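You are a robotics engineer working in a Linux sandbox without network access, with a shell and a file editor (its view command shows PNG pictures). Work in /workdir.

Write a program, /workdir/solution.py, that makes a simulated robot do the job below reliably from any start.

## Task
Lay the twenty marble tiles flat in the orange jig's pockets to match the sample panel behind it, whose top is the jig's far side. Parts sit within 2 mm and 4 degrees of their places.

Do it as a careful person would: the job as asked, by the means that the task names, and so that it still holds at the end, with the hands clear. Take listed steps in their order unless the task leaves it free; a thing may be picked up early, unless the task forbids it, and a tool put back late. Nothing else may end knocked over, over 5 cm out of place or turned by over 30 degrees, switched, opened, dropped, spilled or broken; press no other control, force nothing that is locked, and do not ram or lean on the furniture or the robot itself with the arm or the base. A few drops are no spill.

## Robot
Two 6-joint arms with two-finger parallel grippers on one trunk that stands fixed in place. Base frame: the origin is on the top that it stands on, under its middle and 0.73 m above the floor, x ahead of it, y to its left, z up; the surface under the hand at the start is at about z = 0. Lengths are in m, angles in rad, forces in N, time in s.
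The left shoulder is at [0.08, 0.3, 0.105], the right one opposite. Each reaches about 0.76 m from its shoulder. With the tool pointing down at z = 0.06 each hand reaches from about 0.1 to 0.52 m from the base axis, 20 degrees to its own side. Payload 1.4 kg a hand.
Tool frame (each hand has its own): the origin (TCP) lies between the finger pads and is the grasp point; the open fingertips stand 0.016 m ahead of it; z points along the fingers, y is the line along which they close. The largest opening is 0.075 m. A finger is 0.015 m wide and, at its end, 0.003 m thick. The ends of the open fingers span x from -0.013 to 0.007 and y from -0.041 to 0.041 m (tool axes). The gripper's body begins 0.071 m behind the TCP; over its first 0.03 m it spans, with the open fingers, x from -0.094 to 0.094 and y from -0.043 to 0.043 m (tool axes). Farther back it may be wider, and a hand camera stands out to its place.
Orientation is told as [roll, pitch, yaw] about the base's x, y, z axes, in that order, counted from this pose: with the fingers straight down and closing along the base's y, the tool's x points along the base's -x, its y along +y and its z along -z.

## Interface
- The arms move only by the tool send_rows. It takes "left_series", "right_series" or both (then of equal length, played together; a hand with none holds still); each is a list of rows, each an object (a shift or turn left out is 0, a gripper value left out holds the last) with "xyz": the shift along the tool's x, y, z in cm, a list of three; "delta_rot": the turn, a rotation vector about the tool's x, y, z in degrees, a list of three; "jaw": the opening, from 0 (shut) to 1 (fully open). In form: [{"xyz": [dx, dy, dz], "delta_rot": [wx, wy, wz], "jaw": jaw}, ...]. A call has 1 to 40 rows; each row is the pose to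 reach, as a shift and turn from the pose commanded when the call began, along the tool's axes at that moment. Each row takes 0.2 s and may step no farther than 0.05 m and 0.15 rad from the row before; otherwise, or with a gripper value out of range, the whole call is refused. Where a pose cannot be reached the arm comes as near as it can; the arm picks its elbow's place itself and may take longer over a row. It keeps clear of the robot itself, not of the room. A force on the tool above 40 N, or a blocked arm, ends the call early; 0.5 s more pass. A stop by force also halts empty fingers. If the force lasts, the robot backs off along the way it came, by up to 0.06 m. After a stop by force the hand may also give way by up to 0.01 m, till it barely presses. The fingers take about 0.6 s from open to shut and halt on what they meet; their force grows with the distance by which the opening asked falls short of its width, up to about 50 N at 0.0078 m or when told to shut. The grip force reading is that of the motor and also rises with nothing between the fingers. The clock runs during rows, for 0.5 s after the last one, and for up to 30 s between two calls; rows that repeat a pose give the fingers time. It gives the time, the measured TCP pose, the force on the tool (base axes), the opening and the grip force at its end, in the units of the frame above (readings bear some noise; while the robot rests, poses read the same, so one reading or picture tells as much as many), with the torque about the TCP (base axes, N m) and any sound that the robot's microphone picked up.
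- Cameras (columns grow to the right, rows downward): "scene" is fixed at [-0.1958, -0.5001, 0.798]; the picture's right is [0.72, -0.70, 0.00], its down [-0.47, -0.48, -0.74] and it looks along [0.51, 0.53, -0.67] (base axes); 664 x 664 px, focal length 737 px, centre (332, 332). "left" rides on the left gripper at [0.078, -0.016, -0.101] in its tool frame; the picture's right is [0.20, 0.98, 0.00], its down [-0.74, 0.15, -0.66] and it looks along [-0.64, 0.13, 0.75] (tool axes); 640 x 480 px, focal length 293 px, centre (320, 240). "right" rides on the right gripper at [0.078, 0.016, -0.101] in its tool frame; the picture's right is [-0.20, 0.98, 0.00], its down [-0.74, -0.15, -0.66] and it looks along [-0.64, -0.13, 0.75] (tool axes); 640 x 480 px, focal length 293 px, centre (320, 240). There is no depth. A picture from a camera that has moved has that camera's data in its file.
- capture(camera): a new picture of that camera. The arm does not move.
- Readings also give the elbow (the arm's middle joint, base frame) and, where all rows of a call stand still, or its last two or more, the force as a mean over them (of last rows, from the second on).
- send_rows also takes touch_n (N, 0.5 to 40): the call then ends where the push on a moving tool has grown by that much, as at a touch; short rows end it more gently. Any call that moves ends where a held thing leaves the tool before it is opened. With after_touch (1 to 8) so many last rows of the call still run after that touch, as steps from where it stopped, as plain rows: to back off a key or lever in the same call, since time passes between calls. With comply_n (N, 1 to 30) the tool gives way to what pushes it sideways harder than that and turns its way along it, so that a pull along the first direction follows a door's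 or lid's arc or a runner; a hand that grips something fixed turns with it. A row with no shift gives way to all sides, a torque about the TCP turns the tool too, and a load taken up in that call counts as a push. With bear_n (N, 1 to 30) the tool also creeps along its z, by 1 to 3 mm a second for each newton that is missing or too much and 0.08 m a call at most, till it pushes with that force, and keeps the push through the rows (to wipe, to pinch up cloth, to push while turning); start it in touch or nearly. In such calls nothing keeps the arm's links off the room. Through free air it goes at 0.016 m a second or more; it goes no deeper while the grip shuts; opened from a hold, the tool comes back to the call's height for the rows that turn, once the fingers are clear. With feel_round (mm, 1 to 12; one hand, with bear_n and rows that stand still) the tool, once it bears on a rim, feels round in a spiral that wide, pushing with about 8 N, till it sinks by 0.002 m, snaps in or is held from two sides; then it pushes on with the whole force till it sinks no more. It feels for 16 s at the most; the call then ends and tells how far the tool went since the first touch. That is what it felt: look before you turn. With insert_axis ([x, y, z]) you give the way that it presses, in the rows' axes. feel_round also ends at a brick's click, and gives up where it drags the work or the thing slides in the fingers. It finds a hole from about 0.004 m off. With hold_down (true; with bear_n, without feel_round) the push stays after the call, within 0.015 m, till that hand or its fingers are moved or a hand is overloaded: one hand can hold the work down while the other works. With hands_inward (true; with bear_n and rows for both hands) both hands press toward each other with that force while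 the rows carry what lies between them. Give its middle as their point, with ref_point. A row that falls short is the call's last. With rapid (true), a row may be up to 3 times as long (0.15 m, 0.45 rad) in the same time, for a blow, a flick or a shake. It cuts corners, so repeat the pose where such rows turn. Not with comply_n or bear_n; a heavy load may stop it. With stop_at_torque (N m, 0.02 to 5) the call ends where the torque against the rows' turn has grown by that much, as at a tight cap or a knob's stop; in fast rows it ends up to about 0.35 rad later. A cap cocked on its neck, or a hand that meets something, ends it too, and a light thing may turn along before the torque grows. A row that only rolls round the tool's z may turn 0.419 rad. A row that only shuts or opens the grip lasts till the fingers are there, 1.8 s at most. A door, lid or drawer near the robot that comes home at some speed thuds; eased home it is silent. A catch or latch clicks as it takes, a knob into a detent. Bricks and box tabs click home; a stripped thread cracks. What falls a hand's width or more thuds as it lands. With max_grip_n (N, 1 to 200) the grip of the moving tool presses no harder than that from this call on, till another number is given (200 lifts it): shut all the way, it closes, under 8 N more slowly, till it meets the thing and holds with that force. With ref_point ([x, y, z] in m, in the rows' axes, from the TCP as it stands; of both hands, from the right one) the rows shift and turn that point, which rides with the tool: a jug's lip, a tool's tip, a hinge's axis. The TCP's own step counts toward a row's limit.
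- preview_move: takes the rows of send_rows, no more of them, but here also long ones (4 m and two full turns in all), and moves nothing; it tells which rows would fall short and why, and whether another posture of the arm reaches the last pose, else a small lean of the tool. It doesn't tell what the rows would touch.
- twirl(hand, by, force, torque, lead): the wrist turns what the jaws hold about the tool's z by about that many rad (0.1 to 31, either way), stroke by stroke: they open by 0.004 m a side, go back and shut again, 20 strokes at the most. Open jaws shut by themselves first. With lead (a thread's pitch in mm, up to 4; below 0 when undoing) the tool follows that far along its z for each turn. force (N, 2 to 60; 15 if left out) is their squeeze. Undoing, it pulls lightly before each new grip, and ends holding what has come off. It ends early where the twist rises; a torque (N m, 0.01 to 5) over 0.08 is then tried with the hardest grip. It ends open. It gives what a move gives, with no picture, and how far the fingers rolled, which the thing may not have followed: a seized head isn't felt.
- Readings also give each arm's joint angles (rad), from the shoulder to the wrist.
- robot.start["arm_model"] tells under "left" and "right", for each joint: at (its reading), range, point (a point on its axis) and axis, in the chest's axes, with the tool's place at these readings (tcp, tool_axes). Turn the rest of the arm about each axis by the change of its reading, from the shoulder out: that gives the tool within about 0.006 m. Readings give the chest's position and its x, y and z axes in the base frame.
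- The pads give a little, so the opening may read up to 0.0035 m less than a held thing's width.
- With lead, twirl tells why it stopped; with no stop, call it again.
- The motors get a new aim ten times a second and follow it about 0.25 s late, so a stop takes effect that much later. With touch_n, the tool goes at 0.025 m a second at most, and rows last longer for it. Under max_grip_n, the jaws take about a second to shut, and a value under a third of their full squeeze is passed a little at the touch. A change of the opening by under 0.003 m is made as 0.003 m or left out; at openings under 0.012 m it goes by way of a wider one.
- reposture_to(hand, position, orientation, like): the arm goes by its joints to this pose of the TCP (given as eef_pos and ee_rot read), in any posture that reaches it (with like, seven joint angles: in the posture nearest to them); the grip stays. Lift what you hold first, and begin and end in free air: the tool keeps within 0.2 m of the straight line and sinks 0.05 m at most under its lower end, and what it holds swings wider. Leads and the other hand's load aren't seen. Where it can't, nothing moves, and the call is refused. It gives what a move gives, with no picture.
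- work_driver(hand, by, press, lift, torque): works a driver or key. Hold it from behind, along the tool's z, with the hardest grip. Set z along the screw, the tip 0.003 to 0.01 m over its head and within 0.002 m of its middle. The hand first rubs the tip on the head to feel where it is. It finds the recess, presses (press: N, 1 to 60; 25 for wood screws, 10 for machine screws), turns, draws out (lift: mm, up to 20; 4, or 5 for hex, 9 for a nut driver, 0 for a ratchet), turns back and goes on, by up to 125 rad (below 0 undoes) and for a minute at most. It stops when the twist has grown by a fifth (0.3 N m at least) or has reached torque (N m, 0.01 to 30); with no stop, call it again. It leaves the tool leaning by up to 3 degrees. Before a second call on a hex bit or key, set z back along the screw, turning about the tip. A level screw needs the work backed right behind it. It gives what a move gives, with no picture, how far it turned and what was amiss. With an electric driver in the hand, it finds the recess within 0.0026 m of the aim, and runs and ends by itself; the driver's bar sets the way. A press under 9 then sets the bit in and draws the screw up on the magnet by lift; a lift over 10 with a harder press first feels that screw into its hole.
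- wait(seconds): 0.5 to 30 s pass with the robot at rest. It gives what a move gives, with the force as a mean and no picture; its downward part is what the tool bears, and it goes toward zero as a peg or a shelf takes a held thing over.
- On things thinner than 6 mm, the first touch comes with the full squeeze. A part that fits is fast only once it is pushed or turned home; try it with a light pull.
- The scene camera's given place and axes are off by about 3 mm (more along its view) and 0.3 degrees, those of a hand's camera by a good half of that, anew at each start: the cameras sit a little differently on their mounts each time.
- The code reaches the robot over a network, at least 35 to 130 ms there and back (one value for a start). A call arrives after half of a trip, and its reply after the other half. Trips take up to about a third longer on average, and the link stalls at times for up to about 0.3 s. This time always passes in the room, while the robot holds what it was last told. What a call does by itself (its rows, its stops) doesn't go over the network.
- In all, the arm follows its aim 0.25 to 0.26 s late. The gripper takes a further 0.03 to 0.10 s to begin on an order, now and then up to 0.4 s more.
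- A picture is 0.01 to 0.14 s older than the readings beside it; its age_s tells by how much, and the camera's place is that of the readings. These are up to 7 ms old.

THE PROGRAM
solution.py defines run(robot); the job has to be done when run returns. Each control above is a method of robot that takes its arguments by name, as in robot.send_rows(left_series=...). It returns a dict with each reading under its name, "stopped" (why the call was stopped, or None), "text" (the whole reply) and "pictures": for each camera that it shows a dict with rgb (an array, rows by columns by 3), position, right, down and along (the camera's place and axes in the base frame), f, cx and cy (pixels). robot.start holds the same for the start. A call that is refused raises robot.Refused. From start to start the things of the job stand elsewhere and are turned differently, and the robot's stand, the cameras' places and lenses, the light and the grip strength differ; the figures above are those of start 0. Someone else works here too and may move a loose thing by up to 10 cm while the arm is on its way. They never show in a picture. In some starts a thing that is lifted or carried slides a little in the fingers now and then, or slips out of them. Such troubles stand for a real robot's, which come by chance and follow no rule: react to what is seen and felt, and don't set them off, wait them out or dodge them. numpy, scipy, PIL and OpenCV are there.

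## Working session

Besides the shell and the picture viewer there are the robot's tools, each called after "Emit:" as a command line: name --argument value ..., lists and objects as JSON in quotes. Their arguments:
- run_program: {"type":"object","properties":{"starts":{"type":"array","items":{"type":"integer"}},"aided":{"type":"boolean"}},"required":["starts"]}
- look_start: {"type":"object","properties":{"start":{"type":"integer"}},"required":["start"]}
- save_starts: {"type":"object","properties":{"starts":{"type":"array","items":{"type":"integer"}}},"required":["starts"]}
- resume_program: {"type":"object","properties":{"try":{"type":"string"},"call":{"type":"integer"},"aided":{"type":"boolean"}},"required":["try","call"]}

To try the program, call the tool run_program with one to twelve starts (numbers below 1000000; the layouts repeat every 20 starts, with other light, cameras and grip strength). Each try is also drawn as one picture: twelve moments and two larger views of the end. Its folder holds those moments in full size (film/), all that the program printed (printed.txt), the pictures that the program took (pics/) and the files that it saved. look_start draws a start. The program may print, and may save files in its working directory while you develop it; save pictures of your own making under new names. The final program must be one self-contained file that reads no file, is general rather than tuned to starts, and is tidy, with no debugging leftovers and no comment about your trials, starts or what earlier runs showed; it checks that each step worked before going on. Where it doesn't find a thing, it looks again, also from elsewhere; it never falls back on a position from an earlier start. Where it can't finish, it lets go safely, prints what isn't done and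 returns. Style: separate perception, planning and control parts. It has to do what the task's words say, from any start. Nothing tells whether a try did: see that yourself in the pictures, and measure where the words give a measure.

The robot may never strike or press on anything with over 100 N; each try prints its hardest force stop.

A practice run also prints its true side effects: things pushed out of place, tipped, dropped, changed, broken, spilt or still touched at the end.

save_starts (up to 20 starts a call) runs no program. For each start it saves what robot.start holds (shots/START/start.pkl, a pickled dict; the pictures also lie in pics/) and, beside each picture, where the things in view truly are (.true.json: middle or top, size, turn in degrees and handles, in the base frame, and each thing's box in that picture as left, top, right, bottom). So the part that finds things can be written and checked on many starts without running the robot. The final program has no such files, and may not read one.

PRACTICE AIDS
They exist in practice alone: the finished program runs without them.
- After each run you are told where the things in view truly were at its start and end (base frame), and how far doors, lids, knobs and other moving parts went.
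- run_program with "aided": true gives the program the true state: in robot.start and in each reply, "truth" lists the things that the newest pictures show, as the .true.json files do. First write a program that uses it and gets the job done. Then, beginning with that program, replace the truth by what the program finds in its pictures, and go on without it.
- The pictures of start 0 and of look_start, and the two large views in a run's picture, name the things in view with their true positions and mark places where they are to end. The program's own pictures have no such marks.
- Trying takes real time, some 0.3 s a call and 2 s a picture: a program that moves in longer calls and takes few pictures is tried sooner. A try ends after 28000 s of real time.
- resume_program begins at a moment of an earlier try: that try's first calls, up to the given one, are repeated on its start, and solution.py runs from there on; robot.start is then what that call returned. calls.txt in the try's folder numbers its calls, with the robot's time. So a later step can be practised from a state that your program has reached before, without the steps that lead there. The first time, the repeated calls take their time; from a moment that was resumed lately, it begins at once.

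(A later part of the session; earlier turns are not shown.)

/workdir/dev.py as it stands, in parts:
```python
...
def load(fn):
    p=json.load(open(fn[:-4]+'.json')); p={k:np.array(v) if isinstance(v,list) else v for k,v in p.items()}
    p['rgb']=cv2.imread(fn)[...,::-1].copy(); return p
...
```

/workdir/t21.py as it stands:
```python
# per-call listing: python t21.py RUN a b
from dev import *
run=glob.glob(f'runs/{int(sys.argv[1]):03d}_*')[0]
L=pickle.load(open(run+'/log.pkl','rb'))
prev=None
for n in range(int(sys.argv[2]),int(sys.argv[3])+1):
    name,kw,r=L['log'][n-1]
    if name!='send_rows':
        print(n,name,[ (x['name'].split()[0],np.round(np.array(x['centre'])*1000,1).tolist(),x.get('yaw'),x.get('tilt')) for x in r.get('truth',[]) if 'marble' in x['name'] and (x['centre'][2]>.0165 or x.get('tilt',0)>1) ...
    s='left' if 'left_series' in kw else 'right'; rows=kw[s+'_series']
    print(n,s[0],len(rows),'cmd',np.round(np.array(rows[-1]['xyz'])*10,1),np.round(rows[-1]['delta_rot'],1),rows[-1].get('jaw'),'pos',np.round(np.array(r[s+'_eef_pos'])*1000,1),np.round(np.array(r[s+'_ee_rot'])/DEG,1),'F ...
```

```bash
cd /workdir && cat parts/f_control.py parts/g_job.py parts/z_dev.py
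```

```text
# ======================================================================================
# Control
# ======================================================================================

GRIP_FORCE = 20
MOST_ROWS = 40
LAG_LIMIT = np.array([15 * MM, 15 * MM, 20 * MM, 3 * DEG, 3 * DEG, 3 * DEG])
GRIP_SPREAD = spread(1 * MM, 0.3 * MM, 1 * MM, 0.5 * DEG, 1.5 * DEG, 0.5 * DEG)


class Setback(Exception):
    """A step that didn't work out; the job goes on from wherever that left it."""


def read_pose(reply, side):
    return make_pose(Rotation.from_euler("xyz", reply[side + "_ee_rot"]).as_matrix() @ TOOL_DOWN, reply[side + "_eef_pos"])


def paced(poses, stride, swivel=0.11):
    """Rows along a path, evenly paced but for a gentle start and end."""
    steps = np.array([difference(after, before) for before, after in zip(poses, poses[1:])])
    lengths = np.maximum(np.linalg.norm(steps[:, :3], axis=1) / stride, np.linalg.norm(steps[:, 3:], axis=1) / swivel)
    marks = np.r_[0, np.cumsum(lengths + 1e-6)]
    strides = np.ones(int(np.ceil(marks[-1])))
    if len(strides) > 2:
        strides = np.r_[0.4, strides, 0.3]
    places = np.interp(np.cumsum(strides) / strides.sum() * marks[-1], marks, np.arange(len(poses)))
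    index = np.minimum(places.astype(int), len(steps) - 1)
    return nudge(np.asarray(poses)[index], steps[index] * (places - index)[:, None])


class Hand:
    """One arm with its gripper and camera. Poses given to it are true ones, not read ones."""

    def __init__(self, robot, side):
        self.robot, self.side = robot, side
        self.command, self.lag = read_pose(robot.start, side), np.zeros(6)
        self.calibration = Calibration(side, self.command)
        self.note(robot.start)
        picture = robot.start["pictures"][side]
        self.stated_mount = inverse(self.read) @ stated_pose(picture)
        self.mount, self.mount_quality = fit_mount(picture, self.stated_mount, self.opening)
        self.load = None

    def note(self, reply):
        self.read, self.opening = read_pose(reply, self.side), reply[self.side + "_gripper_width"]
        self.calibration.follow(self.read)

    @property
    def pose(self):
        return self.calibration.true_pose(self.read)

    def outline(self):
        """Points of the fingers and of their load, in the tool's frame."""
        return np.concatenate([finger_points(self.opening)] + ([self.load.corners()] if self.load else []))

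    def play(self, commands, opening=None, **options):
        """Sends commanded poses as rows, in one call, and checks how it ended."""
        rows = [{"xyz": (local[:3, 3] * 100).tolist(), "delta_rot": Rotation.from_matrix(local[:3, :3]).as_rotvec(degrees=True).tolist()}
                for local in inverse(self.command) @ np.array(commands)]
        if opening is not None:
            rows = [dict(row, jaw=float(np.clip(opening / MAX_OPENING, 0, 1))) for row in rows]
        try:
            reply = self.robot.send_rows(**{self.side + "_series": rows}, **options)
        except self.robot.Refused as refusal:
            raise Setback(f"a move was refused: {refusal}") from refusal
        self.note(reply)
        fell_short = any(key.startswith(self.side + " hand out of reach") for key in reply)
        self.command = self.read if reply["stopped"] or fell_short else commands[-1]
        if reply["stopped"] or fell_short:
            self.lag = np.zeros(6)
            raise Setback(reply["stopped"] or f"the {self.side} hand fell short")

    def move(self, poses, opening=None, touching=False):
        """Goes through these poses; in free air it learns by how much the soft arm trails its command."""
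        commands = [nudge(self.calibration.read_pose(pose), self.lag) for pose in poses]
        for first in range(0, len(commands), MOST_ROWS):
            self.play(commands[first:first + MOST_ROWS], opening)
        if not touching:
            self.lag = np.clip(self.lag + 0.7 * (difference(self.command, self.read) - self.lag), -LAG_LIMIT, LAG_LIMIT)

    def shift(self, goal, stride=12 * MM, **options):
        self.move(paced([self.pose, goal], stride), **options)

    def miss(self, goal):
        """How far the fingertips are from where the goal has them: sideways, counting the turn, and in height."""
        step = carried_step(self.pose[:3, 3], apply(self.pose, [0, 0, TIP + 5 * MM])) @ difference(goal, self.pose)
        return np.linalg.norm(step[:2]) + 0.02 * abs(step[5]), abs(step[2])

    def settle(self, goal, sideways, upright):
        """Corrects the pose till it is so near the goal; tells whether it had to move."""
        for tries in range(10):
            if np.all(np.array(self.miss(goal)) < np.array([sideways, upright]) * (1 + 0.08 * tries)):
                return tries > 0
            self.shift(goal, 7 * MM)
        if max(self.miss(goal)) > 4 * MM:
            raise Setback(f"the {self.side} hand is held off its place")
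        return True

    def set_opening(self, opening):
        self.play([self.command], opening, max_grip_n=GRIP_FORCE)

    def take(self, tile):
        """Notes that the shut fingers hold this tile, which they have squared up and centred."""
        pose = inverse(self.pose) @ tile.pose
        across = np.argmax(np.abs(pose[1, :3]))
        rotation = turn(np.cross(pose[:3, across] * np.sign(pose[1, across]), [0, 1, 0])) @ pose[:3, :3]
        self.load = Tile(tile.colour, make_pose(rotation, pose[:3, 3] * [1, 0, 1]), GRIP_SPREAD)

    def load_in_world(self):
        tool = self.pose
        axes = np.kron(np.eye(2), tool[:3, :3])
        return Tile(self.load.colour, tool @ self.load.prior[0], axes @ self.load.prior[1] @ axes.T)

    def capture(self):
        picture = self.robot.capture(camera=self.side)["pictures"][self.side]
        self.read = stated_pose(picture) @ inverse(self.stated_mount)
        self.calibration.follow(self.read)
        return picture

    def view_of(self, picture):
        """The picture with the pose that the calibration expects of the camera."""
        view = View(picture, *self.calibration.expect(self.mount)[:2])
        view.cover_hand(self.mount, self.opening)
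        return view


MOST_STEPS = 130


class Job:
    """The work, step by step; each step looks at how it went."""

    def __init__(self, robot):
        self.robot = robot
        self.hands = {side: Hand(robot, side) for side in SIDES}
        self.bench = self.planner = self.move = None
        self.active, self.parked, self.visited = "left", set(), []

    # ---- Moving and looking

    def rise(self, hand, opening=None):
        goal = self.planner.hover(hand, hand.pose)
        if goal[2, 3] - hand.pose[2, 3] > 6 * MM:
            hand.shift(goal, 8 * MM, opening=opening)

    def follow_route(self, hand, goal, opening=None):
        self.rise(hand)
        route = self.planner.route(hand, goal)
        if route is None:
            raise Setback(f"the {hand.side} hand has no clear way")
        hand.move(paced(route, 30 * MM), opening)

    def park(self, side):
        if side not in self.parked:
            self.follow_route(self.hands[side], self.planner.parking[side], MAX_OPENING)
            self.parked.add(side)

    def travel(self, hand, goal, opening=None):
        """Brings a hand over the goal, with the other one out of its way. The goal is shunned if that fails."""
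        self.park(other_side(hand.side))
        self.active = hand.side
        self.parked.discard(hand.side)
        self.planner.shunned.append((hand.side, goal))
        self.follow_route(hand, self.planner.hover(hand, goal), opening)
        self.planner.shunned.pop()

    def robot_spheres(self, looking=None):
        arms = [arm_spheres(side, hand.pose)[HAND_SPHERES.stop if side == looking else 0:] for side, hand in self.hands.items()]
        return np.concatenate([MAST] + arms)

    def look(self, hand):
        """Takes in a picture from the hand's camera; returns the loose tiles that it measured."""
        view = hand.view_of(hand.capture())
        view.cover_solids(self.bench.fixtures, self.robot_spheres(hand.side))
        held = hand.load_in_world() if hand.load else None
        measured = self.bench.study(view, held)
        if measured is None:
            raise Setback(f"the {hand.side} camera's picture doesn't match the jig")
        hand.calibration.learn(hand.mount, view)
        if held:
            hand.load.support = held.support
            if held.support > 0.55:
                hand.load.pose = hand.mount @ inverse(view.pose) @ held.pose
        return measured

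    def go_to_see(self, target, distance, tried, sides=SIDES, direction=(0, 0, -1)):
        """Brings a hand's camera to a new viewpoint of the target; returns that hand."""
        viewpoint = self.planner.viewpoint(sides, target, distance, direction, tried)
        if viewpoint is None:
            raise Setback("a place can't be seen from anywhere")
        hand = self.hands[viewpoint[0]]
        tried.append(apply(viewpoint[1], hand.mount[:3, 3]))
        self.travel(hand, viewpoint[1], MAX_OPENING)
        return hand

    def scene_view(self, reply=None):
        """The scene camera's view, and the spheres round the robot at that time."""
        picture = (reply or self.robot.capture(camera="scene"))["pictures"]["scene"]
        return View(picture, stated_pose(picture), spread(*[1e-6] * 6)), self.robot_spheres()

    def study_scene(self, view, spheres):
        if self.bench.pattern is None:
            self.bench.pattern = read_panel(view, self.bench.jig)[0]
        view.cover_solids(self.bench.fixtures, spheres)
        self.bench.study(view)

    # ---- Getting to know the bench

    def survey(self):
        scenes = [self.scene_view(self.robot.start)]
        jig, support = find_jig(scenes[0][0])
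        for radius in (0.22, 0.34):
            if support < 0.7:
                self.uncover_bench(scenes[0][0].eye, radius)
                scenes.append(self.scene_view())
                jig, support = max((jig, support), find_jig(scenes[-1][0]), key=lambda found: found[1])
        if support < 0.2:
            raise Setback("the jig can't be found")
        self.bench = Bench(jig)
        self.planner = Planner(self.bench, self.hands)
        for side in SIDES:
            self.park(side)
        for scene in scenes + [self.scene_view()]:
            self.study_scene(*scene)
        for side in SIDES[::-1]:
            self.calibrate(self.hands[side])
        self.read_sample()

    def uncover_bench(self, eye, radius):
        """Draws the arms in; the one that the scene camera looks over is swung aside."""
        for side, hand in self.hands.items():
            start = joint_angles(side, hand.pose)
            drawn_in = joint_angles(side, folded_pose(side, start[0], radius))
            aside = np.r_[OUTWARD[side] * 70 * DEG if OUTWARD[side] * eye[1] > 0.3 else start[0], drawn_in[1:]]
            hand.move(paced(joint_axes(side, np.r_[np.linspace(start, drawn_in, 20), np.linspace(drawn_in, aside, 20)])[2], 30 * MM))

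    def calibrate(self, hand):
        """Learns where the hand truly is from two views of the empty jig."""
        tried, aligned = [], 0
        while aligned < 2:
            if len(tried) == 6:
                raise Setback(f"the {hand.side} camera can't make out the jig")
            self.go_to_see(self.bench.jig[:3, 3], 0.21 if aligned else 0.26, tried, [hand.side])
            picture = hand.capture()
            mount, quality = fit_mount(picture, hand.mount, hand.opening)
            if not aligned and quality > hand.mount_quality:
                hand.mount, hand.mount_quality = mount, quality
            view = hand.view_of(picture)
            if align_with_jig(view, self.bench.jig, []):
                hand.calibration.learn(hand.mount, view)
                aligned += 1

    def read_sample(self):
        tried = []
        while self.bench.pattern is None:
            if len(tried) == 6:
                raise Setback("the sample panel can't be read")
            facing = self.bench.jig[:3, :3] @ turn_y(30 * DEG)[:, 0]
            hand = self.go_to_see(apply(self.bench.jig, PANEL_MIDDLE), 0.32, tried, direction=facing)
            self.bench.pattern = read_panel(hand.view_of(hand.capture()), self.bench.jig)[0]

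    def search(self):
        """Looks over the next place where a tile could lie unseen; False once there is none left."""
        if not self.visited:
            for side in SIDES:
                self.park(side)
            self.visited.append(self.bench.jig[:3, 3])
            self.bench.bare[:] = False
            self.study_scene(*self.scene_view())
            return True
        spot = self.bench.unseen_spot(self.visited)
        if spot is None:
            return False
        self.visited.append(spot)
        self.look(self.go_to_see(spot, 0.22, []))
        return True

    # ---- Moving a tile

    def sight(self, hand, tile):
        """The tile as the hand's camera now measures it."""
        for seen in self.look(hand):
            if seen.colour == tile.colour and same_place(seen, tile):
                seen.pose = max(seen.alike(seen.pose), key=lambda pose: pose[:3, 0] @ tile.pose[:3, 0])
                return seen
        self.bench.loose = [other for other in self.bench.loose if not same_place(other, tile)]
        raise Setback(f"a {tile.colour} tile isn't where it was")

    def pick(self, move):
        hand, width = self.hands[move.side], grip_width(move.tile, move.grasp)
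        self.travel(hand, move.tile.pose @ move.grasp, width + 2 * FINGER_ROOM)
        tile = self.sight(hand, move.tile)
        goal = tile.pose @ move.grasp
        if not np.isfinite(self.planner.finger_cost(tile, move.grasp[None, None]) + self.planner.work_cost(hand.side, goal[None])):
            return
        self.planner.shunned.append((hand.side, goal))
        hand.settle(raised(goal, 18 * MM), 2.5 * MM, 8 * MM)
        for tries in range(3):
            hand.settle(goal, 2 * MM, 1.5 * MM)
            tile = self.sight(hand, tile)
            goal = tile.pose @ move.grasp
            hand.settle(goal, 1.5 * MM, 0.7 * MM)
            hand.set_opening(0)
            gripped = abs(hand.opening - width) < 4 * MM
            if gripped and (tries == 2 or hand.miss(goal)[1] < (1.1 if move.direct else 3) * MM):
                break
            hand.set_opening(width + 2 * FINGER_ROOM)
            if not gripped:
                raise Setback(f"the fingers didn't get hold of a {tile.colour} tile")
        self.planner.shunned.pop()
        hand.take(tile)
        self.bench.loose.remove(tile)
        self.move = move
        self.rise(hand)

    def deliver(self, hand):
        place = self.planner.pocket_place(hand, self.move.pocket)
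        if place is not None:
            self.lay(hand, self.move.pocket, place)
            return
        place = self.planner.ground_place(hand, self.move.pocket)
        if place is None:
            raise Setback("there is no room to put a tile down")
        self.put_down(hand, place)

    def put_down(self, hand, place):
        self.travel(hand, place @ inverse(hand.load.pose))
        self.look(hand)
        tile = Tile(hand.load.colour, place)
        if any(other.distance(tile.corners()).min() < 8 * MM or same_place(other, tile) for other in self.bench.loose):
            return
        hand.settle(raised(place, 4 * MM) @ inverse(hand.load.pose), 3 * MM, 2 * MM)
        hand.shift(raised(place, -0.5 * MM) @ inverse(hand.load.pose), 3 * MM, touching=True)
        tile.pose = make_pose(place[:3, :3], [*(hand.pose @ hand.load.pose)[:2, 3], TILE_HEIGHT / 2])
        hand.set_opening(hand.opening + 10 * MM)
        hand.load = None
        self.bench.loose.append(tile)
        self.rise(hand)

    def line_up(self, hand, place):
        """Holds the tile just over its pocket's ribs, as exactly as the camera can tell."""
        over = raised(place, RIB_TOP - FLOOR + 3.5 * MM)
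        for _ in range(3):
            hand.settle(over @ inverse(hand.load.pose), 0.7 * MM, 1.7 * MM)
            self.look(hand)
            if hand.miss(over @ inverse(hand.load.pose))[0] < 0.9 * MM:
                return

    def ease_in(self, hand, place):
        """Lowers the tile into the pocket with a small circling; tells whether it sank between the ribs."""
        goal = raised(place, 0.5 * MM) @ inverse(hand.load.pose)
        angles = np.linspace(0, 2 * np.pi, 9)
        circle = [make_pose(position=1.6 * MM * np.array([np.cos(angle), np.sin(angle), 0])) @ goal for angle in angles]
        hand.move([*paced([hand.pose, goal], 3 * MM), goal, *circle, goal], touching=True)
        return (hand.pose @ hand.load.pose)[2, 3] - place[2, 3] < 3.8 * MM

    def lay(self, hand, pocket, place):
        self.travel(hand, place @ inverse(hand.load.pose))
        self.look(hand)
        hand.settle(raised(place, TILE_HEIGHT + 6 * MM) @ inverse(hand.load.pose), 1.3 * MM, 4 * MM)
        for tries in range(3):
            self.line_up(hand, place)
            if tries == 2 or self.ease_in(hand, place):
                break
        hand.set_opening(hand.opening + 3.8 * MM)
        hand.load = None
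        self.bench.mark_laid(pocket)
        hand.shift(raised(hand.pose, 12 * MM), 5 * MM)
        hand.shift(raised(hand.pose, 16 * MM), opening=MAX_OPENING)
        self.look(hand)
        if not self.bench.is_seated(pocket):
            print("not seated", pocket)

    # ---- The whole job

    def inspect(self):
        tried = []
        for _ in range(3):
            self.look(self.go_to_see(self.bench.jig[:3, 3], 0.2, tried))
            print([self.bench.is_seated(pocket) for pocket in self.bench.laid])
        return True

    def step(self):
        """Does the next piece of work; False when nothing more can be done."""
        hand = self.hands[self.active]
        if hand.load and hand.opening < 10 * MM:
            hand.load = None
            raise Setback("a tile slipped out of the fingers")
        if hand.load:
            self.deliver(hand)
            return True
        if not self.bench.empty_pockets():
            return not self.inspect()
        move = self.planner.next_move(self.active)
        if move is None:
            return self.search()
        self.visited = []
        self.pick(move)
        return True

    def work(self):
        self.survey()
        for _ in range(MOST_STEPS):
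            try:
                if not self.step():
                    return
            except Setback as setback:
                print(f"Setback: {setback}")

    def finish(self):
        if self.planner:
            for side in (self.active, other_side(self.active)):
                self.park(side)


def run(robot):
    job = Job(robot)
    try:
        job.work()
    except Setback as setback:
        print(f"Stopped: {setback}")
    job.finish()


# ---- development only
import pickle, time as _time, traceback
class Recorder:
    def __init__(self, robot):
        self._r = robot; self.start = robot.start; self.Refused = robot.Refused; self.log = []; self.n = 0; self.truth = None; self.t = 0
    def __getattr__(self, name):
        f = getattr(self._r, name)
        def call(**kw):
            self.n += 1
            try: r = f(**kw)
            except self.Refused as e:
                self.log.append((name, kw, ('refused', str(e)))); raise
            k = dict(r); k.pop('text', None) if name != 'preview_move' and not r.get('stopped') else 0
            if 'truth' in r: self.truth = r['truth']
            if 'time' in r: self.t = r['time']
            if r.get('pictures'): k['pictures'] = {c: {a: b for a, b in p.items() if a != 'rgb'} for c, p in r['pictures'].items()}
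            self.log.append((name, kw, k)); return r
        return call
np.set_printoptions(precision=2, suppress=True, linewidth=200)
_D = dict(states={}, rec=None)
def _say(*a): print(f"[{_D['rec'].n} {_D['rec'].t:.0f}s]", *a, flush=True)
def _u(step): return np.round(np.r_[step[:3] / MM, step[3:] / DEG], 1).tolist()
def _pk(t): return (t.colour, t.pose.copy(), t.prior, t.support, t.seen)
def _wrap(cls, name, before=None, after=None):
    f = getattr(cls, name)
    def g(self, *a, **k):
        c = before(self, *a, **k) if before else None
        r = f(self, *a, **k)
        if after: after(self, c, r, *a, **k)
        return r
    setattr(cls, name, g)
def _study_before(b, view, held=None, *a, **k):
    _D['states'][_D['rec'].n] = dict(prior=view.prior, jig=b.jig, loose=[_pk(t) for t in b.loose], laid={p: _pk(t) for p, t in b.laid.items()},
        held=_pk(held) if held else None, hands={s: dict(mount=h.mount, opening=h.opening, pose=h.pose) for s, h in _D['job'].hands.items()}, pattern=b.pattern)
def _study_after(b, c, r, view, held=None, *a, **k):
    s = _D['states'][_D['rec'].n]; s['pose'] = view.pose
    lai = list(b.laid.values())
    _say('   look inn', _u(difference(view.pose, view.prior[0])), f'rib {view.seen}/{view.support:.2f} laid %d/%.2f' % pooled_support(lai),
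         'meas', None if r is None else len(r), 'loose', len(b.loose),
         (f'held {held.seen}/{held.support:.2f} ' + str(_u(difference(view.prior[0] @ inverse(view.pose) @ held.pose, held.prior[0])))) if held else '',
         'bad', [(POCKETS.index(p), t.seen, round(t.support, 2), _u(difference(t.pose, t.prior[0]))) for p, t in b.laid.items() if b.is_seated(p) is False])
_wrap(Bench, 'study', _study_before, _study_after)
_wrap(Job, 'pick', lambda j, m: _say('PICK', m.side, m.tile.colour, m.tile.xy.round(3).tolist(), round(yaw_of(m.tile.pose) / DEG), 'w', round(grip_width(m.tile, m.grasp) / MM),
      'tilt', round(np.arccos(-m.grasp[2, 2]) / DEG), 'direct', m.direct, 'pocket', POCKETS.index(m.pocket)))
_wrap(Job, 'lay', lambda j, h, p, *a: _say('LAY', POCKETS.index(p)), lambda j, c, r, h, p, *a: _say('  laid', len(j.bench.laid), p in j.bench.laid and (j.bench.is_seated(p), _u(difference(j.bench.laid[p].pose, j.bench.laid[p].prior[0])), round(j.bench.laid[p].support, 2))))
_wrap(Job, 'put_down', lambda j, h, p: _say('PUT', p[:2, 3].round(3)))
_wrap(Job, 'ease_in', lambda j, h, p: _say('  ease from', _u(difference(h.pose @ h.load.pose, p))), lambda j, c, r, h, p: _say('  eased', r, _u(difference(h.pose @ h.load.pose, p))))
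_wrap(Job, 'search', lambda j: _say('SEARCH', len(j.visited)))
_wrap(Job, 'survey', None, lambda j, c, r: _say('SURVEYED', j.bench.jig[:2, 3].round(4), round(yaw_of(j.bench.jig) / DEG, 2), ''.join(c[0] for c in j.bench.pattern.values()), len(j.bench.loose), {s: round(h.mount_quality, 2) for s, h in j.hands.items()}))
_wrap(Job, '__init__', lambda j, r: _D.update(job=j))
_wrap(Calibration, 'learn', lambda c, m, v: _say('   align inn', _u(difference(v.pose, v.prior[0])), v.seen, round(v.support, 2)) if _D['rec'].n not in _D['states'] else 0)
_wrap(Setback, '__init__', lambda s, *a: _say('SETBACK', *a))
_run = run
def run(robot):
    rec = _D['rec'] = Recorder(robot); t0 = _time.process_time()
    try: _run(rec)
    except Exception: traceback.print_exc(); print(traceback.format_exc())
    finally:
        _say('END cpu', round(_time.process_time() - t0))
        pickle.dump(dict(start=rec.start, log=rec.log, states=_D['states']), open('log.pkl', 'wb'))
```

```bash
cd /workdir && cat dev.py | head -90; cat t29.py; cat t28.py; cat t19.py; python3 - <<'E'
import pickle
d=pickle.load(open('runs/009_start17/log.pkl','rb'))
for i,(n,kw,r) in enumerate(d['log']):
    if isinstance(r,dict) and r.get('stopped'): print(i+1,n,r['stopped'],'|',r.get('text','')[:600])
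print([k for k in d['log'][5][2]])
E
```

```text
import glob, json, pickle, sys, time
_src=''.join(open(f).read() for f in sorted(glob.glob('/workdir/parts/[a-y]_*.py')))
open('/workdir/v/all.py','w').write(_src)
exec(compile(_src,'/workdir/v/all.py','exec'))
np.set_printoptions(precision=2,suppress=True,linewidth=200)
def load(fn):
    p=json.load(open(fn[:-4]+'.json')); p={k:np.array(v) if isinstance(v,list) else v for k,v in p.items()}
    p['rgb']=cv2.imread(fn)[...,::-1].copy(); return p
def start(s): return pickle.load(open(f'/workdir/shots/{s}/start.pkl','rb'))
def truth(s): return json.load(open(f'/workdir/shots/{s}/pics/000_scene.true.json'))['things']
def nominal(S):
    s=1 if S=='left' else -1
    T=np.eye(4); R=np.array([[0.2030*s,-0.7386,-0.6429],[0.9792,0.1531*s,0.1332*s],[0,-0.6565,0.7543]])
    U,_,V=np.linalg.svd(R); T[:3,:3]=U@V; T[:3,3]=[0.0776,-0.016*s,-0.1003]; return T
def canvas(view,k=1):
    im=np.clip(view.rgb[...,::-1],0,255).astype('u1')
    return cv2.resize(im,None,fx=k,fy=k,interpolation=cv2.INTER_CUBIC)
def draw_tile(im,view,t,k=1,col=(255,0,255)):
    c=(view.project(t.corners())+.5)*k-.5
    for i in range(8):
        for b in(1,2,4):
            if not i&b and (i&1 or b==1 or True):
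                cv2.line(im,tuple(np.clip(c[i]*16,-1e5,1e5).astype(int)),tuple(np.clip(c[i|b]*16,-1e5,1e5).astype(int)),col if (i&1) else tuple(int(x*.6) for x in col),1,cv2.LINE_AA,4)
def draw_jig(im,view,jig,k=1,col=(255,255,0)):
    for s in RIBS:
        c=(view.project(apply(jig,s))+.5)*k-.5
        cv2.line(im,tuple(np.clip(c[0]*16,-1e5,1e5).astype(int)),tuple(np.clip(c[1]*16,-1e5,1e5).astype(int)),col,1,cv2.LINE_AA,4)
def labels(view):
    im=np.zeros(view.rgb.shape,'f4')
    for n,c in dict(green=(0,200,0),yellow=(0,255,255),red=(0,0,255),white=(255,255,255),orange=(0,130,255),wood=(90,60,40)).items():
        im+=view.colours[n][...,None]*np.array(c,'f4')
    return np.clip(im*(.3+.7*view.clear[...,None]),0,255).astype('u1')
def sheet(ims,n,fn='/workdir/v/a.png'):
    ims=list(ims)
    while len(ims)%n: ims.append(np.zeros_like(ims[0]))
    cv2.imwrite(fn,np.vstack([np.hstack(ims[i:i+n]) for i in range(0,len(ims),n)]))
def picmap(run,log):
    fs=sorted(f for f in glob.glob(run+'/pics/*.png') if not f.split('/')[-1].startswith('000'))
    ns=[i+1 for i,(n,kw,r) in enumerate(log) if n=='capture']
    return dict(zip(ns,fs))
_runs={}
def runlog(k):
    if k not in _runs:
        run=glob.glob(f'/workdir/runs/{int(k):03d}_*')[0]; L=pickle.load(open(run+'/log.pkl','rb')); L['pm']=picmap(run,L['log']); _runs[k]=L
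    return _runs[k]
def unpk(p):
    t=Tile(p[0],p[1].copy(),p[2][1],p[5] if len(p)>5 else None); t.prior=p[2]; t.support,t.seen=p[3:5]; return t
def restore(k,n):
    """bench, view, held as they were before the study of call n"""
    L=runlog(k); s=L['states'][n]; name,kw,r=L['log'][n-1]; cam=kw['camera']
    pic=dict(r['pictures'][cam]); pic['rgb']=cv2.imread(L['pm'][n])[...,::-1].copy()
    b=Bench(s['jig']); b.pattern=s['pattern']; b.loose=[unpk(p) for p in s['loose']]; [b.mark_laid(k) for k in s['laid']]
    v=View(pic,*s['prior']); H=s['hands']
    if cam!='scene': v.cover_hand(H[cam]['mount'],H[cam]['opening'])
    v.cover_solids(b.fixtures,np.concatenate([MAST]+[arm_spheres(S,h['pose'])[HAND_SPHERES.stop if S==cam else 0:] for S,h in H.items()]))
    return b,v,(unpk(s['held']) if s['held'] else None),s,cam
def truths(k,n): return [x for x in runlog(k)['log'][n-1][2].get('truth',[]) if 'marble' in x['name']]
def crop(view,t,others=(),top=False,K=5,R=70,radius=1.5,label=''):
    im=canvas(view,K); draw_tile(im,view,t,K)
    m=measure_tile(view,t,list(others),top,radius)
    if m is not None:
        miss,_=edge_terms(view,*m[:3])
        for p,w,e in zip(m[1],m[3],miss): cv2.circle(im,tuple(((p+.5)*K-.5).astype(int)),2,(0,0,255) if w<=.2 else (0,255,255) if abs(e)>.9 else (255,0,0),-1)
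    c=(view.project(t.pose[:3,3])*K).astype(int); im=cv2.copyMakeBorder(im,R*K,R*K,R*K,R*K,0)
    im=im[c[1]:c[1]+2*R*K,c[0]:c[0]+2*R*K].copy(); cv2.putText(im,f'{label} {t.seen}/{t.support:.2f}',(5,20),0,.7,(255,0,255),2); return im
# re-run study on every look of a run
from dev import *
k=int(sys.argv[1]); L=runlog(k); last=None; ns=list(map(int,sys.argv[2:])) or L['states']
U=np.r_[[MM]*3,[DEG]*3]
for n in ns:
    b,v,h,s,cam=restore(k,n); txt=''; t0=time.time()
    if h:
        H=s['hands'][cam]; axes=np.kron(np.eye(2),H['pose'][:3,:3]); p0=h.prior[0]
        h.prior=p0,axes@spread(1*MM,.5*MM,1*MM,.5*DEG,1.5*DEG,.6*DEG)@axes.T
        place_held(v,h,axes@spread(3*MM,.5*MM,2.5*MM,.5*DEG,5*DEG,.6*DEG)@axes.T)
    cand=[]; f=b.tiles_in; b.tiles_in=lambda *a: (cand.__setitem__(slice(None),f(*a)),cand)[1][:]
    m=b.study(v,h)
    if h: txt='HELD %s %s %.2f/%.2f %s'%(h.colour[0],np.round(axes.T@difference(v.prior[0]@inverse(v.pose)@h.pose,p0)/U,1),h.support,h.match,'SLID' if h.prior[0] is not p0 else '')
    T=truths(k,n)
    def err(t):
        d=[np.linalg.norm(t.xy-b.jig[:2,3]*0-np.array(x['centre'][:2])) for x in T if x['name'].startswith(t.colour)]; return min(d,default=9)*1000
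    print(n,cam[0],np.round(difference(v.pose,s['pose'])/U,1)[:3],'jig %d/%.2f'%pooled_support([v]+[t for t in b.laid.values()]),' '.join('%s%s%.2f/%.2f%s'%('' if m and t in m else '!',t.colour[0],t.support,t.match,'(FAR)' if err(t)>16 else '') for t in cand),txt,'%.1fs'%(time.time()-t0))
# seat test on the looks of a run
from dev import *
for size in (LONG,SQUARE):
    t0=time.time(); P,F=ways_to_lie(size); print(len(P),F.sum(),time.time()-t0,np.unique(np.round(P[:,2,3]*2000)/2,return_counts=True))
k=int(sys.argv[1]); L=runlog(k)
for n in map(int,sys.argv[2:]):
    b,v,h,s,cam=restore(k,n); b.study(v,h); laid=list(b.laid.values()); out=[]; t0=time.time()
    for t in laid: t.pose=t.prior[0]
    for p,t in sorted(b.laid.items(),key=lambda x:POCKETS.index(x[0])):
        P,F=ways_to_lie(TILE_SIZES[t.colour]); e,most=evidence(v,t,t.prior[0]@P,[o for o in laid if o is not t]+([h] if h else []))
        if most[F].max()>2: out.append('%d%s:%.1f/%.0f(%+.1f)'%(POCKETS.index(p),t.colour[0],e[F].max(),most[F].max(),e[F].max()-e[~F].max()))
    print(n,' '.join(out),'t %.1f'%(time.time()-t0))
# offline planner test on scene pictures
from dev import *
J=pickle.load(open('v/jigs.pkl','rb'))
class R: pass
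PAT=dict(zip(POCKETS,[dict(w='white',g='green',r='red',y='yellow')[c] for c in 'wwwwrggggyggggywwwwr']))
for s in (map(int,sys.argv[1:]) if sys.argv[1:] else range(20)):
    r=R(); r.start=start(s); job=Job(r); b=job.bench=Bench(J[s]); pl=job.planner=Planner(b,job.hands)
    t0=time.time(); job.study_scene(*job.scene_view(r.start)); n0=len(b.loose); t1=time.time()-t0
    T=[]
    for f in glob.glob(f'shots/{s}/pics/000_*.true.json'):
        for x in json.load(open(f))['things']:
            c=x['name'].split()[0]
            if c in TILE_SIZES and not any(np.linalg.norm(t.xy-x['centre'][:2])<.01 for t in T): T.append(Tile(c,make_pose(turn_z(x['yaw']*DEG),[*x['centre'][:2],.0075])))
    extra=[t for t in b.loose if not any(same_place(t,u) for u in T)]
    b.loose=T+extra; b.pattern=PAT; b.bare=b.open.copy(); n=len(b.loose)
    out=[];act='left';bad=[];t0=time.time()
    def go(h,goal):
        o=job.hands[other_side(h.side)]; o.read=pl.parking[o.side]; o.calibration.read=o.read; o.calibration.PLAY=0
        rt=pl.route(h,pl.hover(h,goal))
        if rt is None: bad.append('noroute')
        elif len(rt)>30: bad.append(len(rt))
        h.read=pl.hover(h,goal); h.calibration.read=h.read
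    for i in range(40):
        m=pl.next_move(act)
        if m is None: break
        act=m.side; h=job.hands[act]; h.opening=grip_width(m.tile,m.grasp); go(h,m.tile.pose@m.grasp)
        h.load=Tile(m.tile.colour,inverse(m.grasp)); b.loose.remove(m.tile); tilt=round(np.arccos(-m.grasp[2,2])/DEG)
        c=pl.work_cost(act,(m.tile.pose@m.grasp)[None])[0]-(tilt/17)**2
        p=pl.pocket_place(h,m.pocket)
        if p is not None: b.mark_laid(m.pocket); out.append(f'{act[0]}{tilt or ""}'+('!' if c>1.5 else ''))
        else:
            p=pl.ground_place(h,m.pocket); out.append(f'[{act[0].upper()}{tilt}'+('!' if c>1.5 else '')+']')
            if p is None: out.append('NOROOM'); break
            b.loose.append(Tile(m.tile.colour,p))
        go(h,p@inverse(h.load.pose)); h.load=None
    print(s,'scene',n0,round(t1,1),'known',n,'laid',len(b.laid),' '.join(out),bad,'left',[(t.colour,t.xy.round(3).tolist(),round(yaw_of(t.pose)/DEG)) for t in b.loose],'park',[round(joint_angles(S,pl.parking[S])[0]/DEG) for S in SIDES],round(time.time()-t0),flush=True)
118 send_rows stopped in row 5 (left hand): the held thing left the tool; the commanded pose is now the measured one | time: 201.2
left_eef_pos: [0.4441, 0.2386, 0.0629]
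left_ee_rot: [0.005, 0.051, 0.138]
left_ft_force: [-1.9, -0.8, -0.6]
left_torque: [-0.02, 0.0, 0.0]
left_gripper_width: 0.0419
left_gripper_force: 0.1
left_joint angles: [0.126, 0.705, 0.0, 1.126, 1.36, 1.564, 0.264]
left_elbow: [0.25, 0.276, 0.3061]
right_eef_pos: [0.1322, -0.5178, 0.129]
right_ee_rot: [-0.021, -0.063, -1.124]
right_ft_force: [-0.7, -0.1, 0.6]
right_torque: [0.0, 0.01, 0.03]
right_gripper_width: 0.075
right_gripper_force: 0.1
right_joint angles: [-1.222, -0.056, 0.0, 1.857, 1.276, 1.585, -0.098]
right_elbow: [0.062, -0.3048, 
['stopped', 'time', 'left_eef_pos', 'left_ee_rot', 'left_ft_force', 'left_torque', 'left_gripper_width', 'left_gripper_force', 'left_joint angles', 'left_elbow', 'right_eef_pos', 'right_ee_rot', 'right_ft_force', 'right_torque', 'right_gripper_width', 'right_gripper_force', 'right_joint angles', 'right_elbow', "right joints allow a turn about the tool's z of", 'chest position', 'chest axes', 'truth', 'pictures']
```

```bash
cd /workdir && python3 - <<'E'
import pickle, numpy as np
d=pickle.load(open('runs/009_start17/log.pkl','rb'))
hold=None; out=[]
for i,(n,kw,r) in enumerate(d['log']):
    if n!='send_rows' or not isinstance(r,dict): continue
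    S='left' if 'left_series' in kw else 'right'
    rows=kw[S+'_series']
    if 'jaw' in rows[-1]:
        if hold: out.append((round(min(f for f,w in hold),1),round(max(f for f,w in hold),1),round(min(w for f,w in hold)*1e3,1),round(max(w for f,w in hold)*1e3,1)))
        hold=[] if rows[-1]['jaw']==0 else None
    if hold is not None: hold.append((r[S+'_gripper_force'],r[S+'_gripper_width']))
print(out)
print(max(abs(r['left_gripper_force']) for n,kw,r in d['log'] if isinstance(r,dict) and r.get('left_gripper_width',0)>.07))
E
python3 t21.py 9 114 122 | cut -c1-260
```

```text
[(17.2, 18.0, 26.3, 26.3), (15.0, 16.2, 26.3, 26.3), (15.5, 17.4, 26.3, 26.5), (16.1, 17.3, 26.3, 26.3), (17.5, 17.5, 56.6, 56.6), (0.0, 16.3, 0.0, 56.4), (16.2, 17.1, 26.1, 26.1), (16.0, 16.7, 56.3, 56.3), (16.9, 16.9, 26.3, 26.3), (16.7, 17.8, 26.3, 26.3), (16.5, 17.9, 56.6, 56.6), (15.9, 15.9, 26.7, 26.7), (16.2, 17.0, 26.3, 26.3), (15.8, 16.9, 26.5, 26.5), (15.4, 16.8, 26.3, 26.4), (16.7, 16.7, 26.5, 26.5), (16.0, 16.0, 26.3, 26.3), (16.1, 17.4, 26.3, 26.7), (15.8, 16.9, 26.3, 26.3), (16.8, 16.8, 26.5, 26.5), (16.3, 17.4, 26.5, 26.5), (17.0, 17.5, 26.4, 26.4), (16.9, 16.9, 26.4, 26.4), (15.6, 17.0, 26.3, 26.3), (15.7, 16.5, 26.0, 26.0), (18.0, 18.4, 26.5, 26.5), (16.0, 16.0, 26.4, 26.4), (16.2, 16.7, 26.1, 26.1), (15.6, 15.6, 26.3, 26.3), (16.8, 17.4, 26.3, 26.3)]
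0.2
114 l 1 cmd [ 1.6 -1.9  0.6] [-0.2  0.1  0.2] None pos [452.8 276.7  29.8] [ 1.2  2.  32.5] F [2.4, -0.4, 0.6] w 0.0705 0.1 
115 l 1 cmd [ 0.2 -0.5  1.2] [-0.   0.   0.2] None pos [453.3 276.8  28.1] [ 1.1  2.  32.5] F [-0.1, -0.3, 0.4] w 0.0705 0.1 
116 l 1 cmd [0. 0. 0.] [-0.  0. -0.] 0.0 pos [453.3 277.1  27.5] [ 1.2  2.2 32.6] F [0.3, 0.1, 1.2] w 0.0564 16.3 
117 l 7 cmd [  1.    0.6 -36.4] [-0.   0.2 -0.2] None pos [453.  276.5  60.2] [ 1.5  2.7 32.5] F [0.8, -0.8, -1.2] w 0.0564 16.3 
118 l 22 cmd [ 142.7 -141.5    2. ] [ -1.    0.4 122.3] None pos [444.1 238.6  62.9] [0.3 2.9 7.9] F [-1.9, -0.8, -0.6] w 0.0419 0.1 stopped in row 5 (left hand): the held thing left the tool; the commanded pose is now the measured one
119 l 18 cmd [  55.4 -152.2    1.5] [-0.8  0.4 97.7] None pos [409.4  81.4  63.4] [ -2.8   0.7 -89.6] F [1.8, -0.7, 0.3] w 0.0 0.1 
120 capture []
121 l 2 cmd [-0.8  0.5  8. ] [-0.1 -0.2  0.1] None pos [410.6  80.2  56.4] [ -2.6   0.5 -89.7] F [1.0, -0.3, 0.4] w 0.0 0.0 
122 l 2 cmd [-0.  -0.  13.2] [ 0.  -0.   0.1] None pos [410.6  80.   43. ] [ -2.6   0.5 -89.8] F [0.4, 0.2, 0.9] w 0.0 0.0 
```

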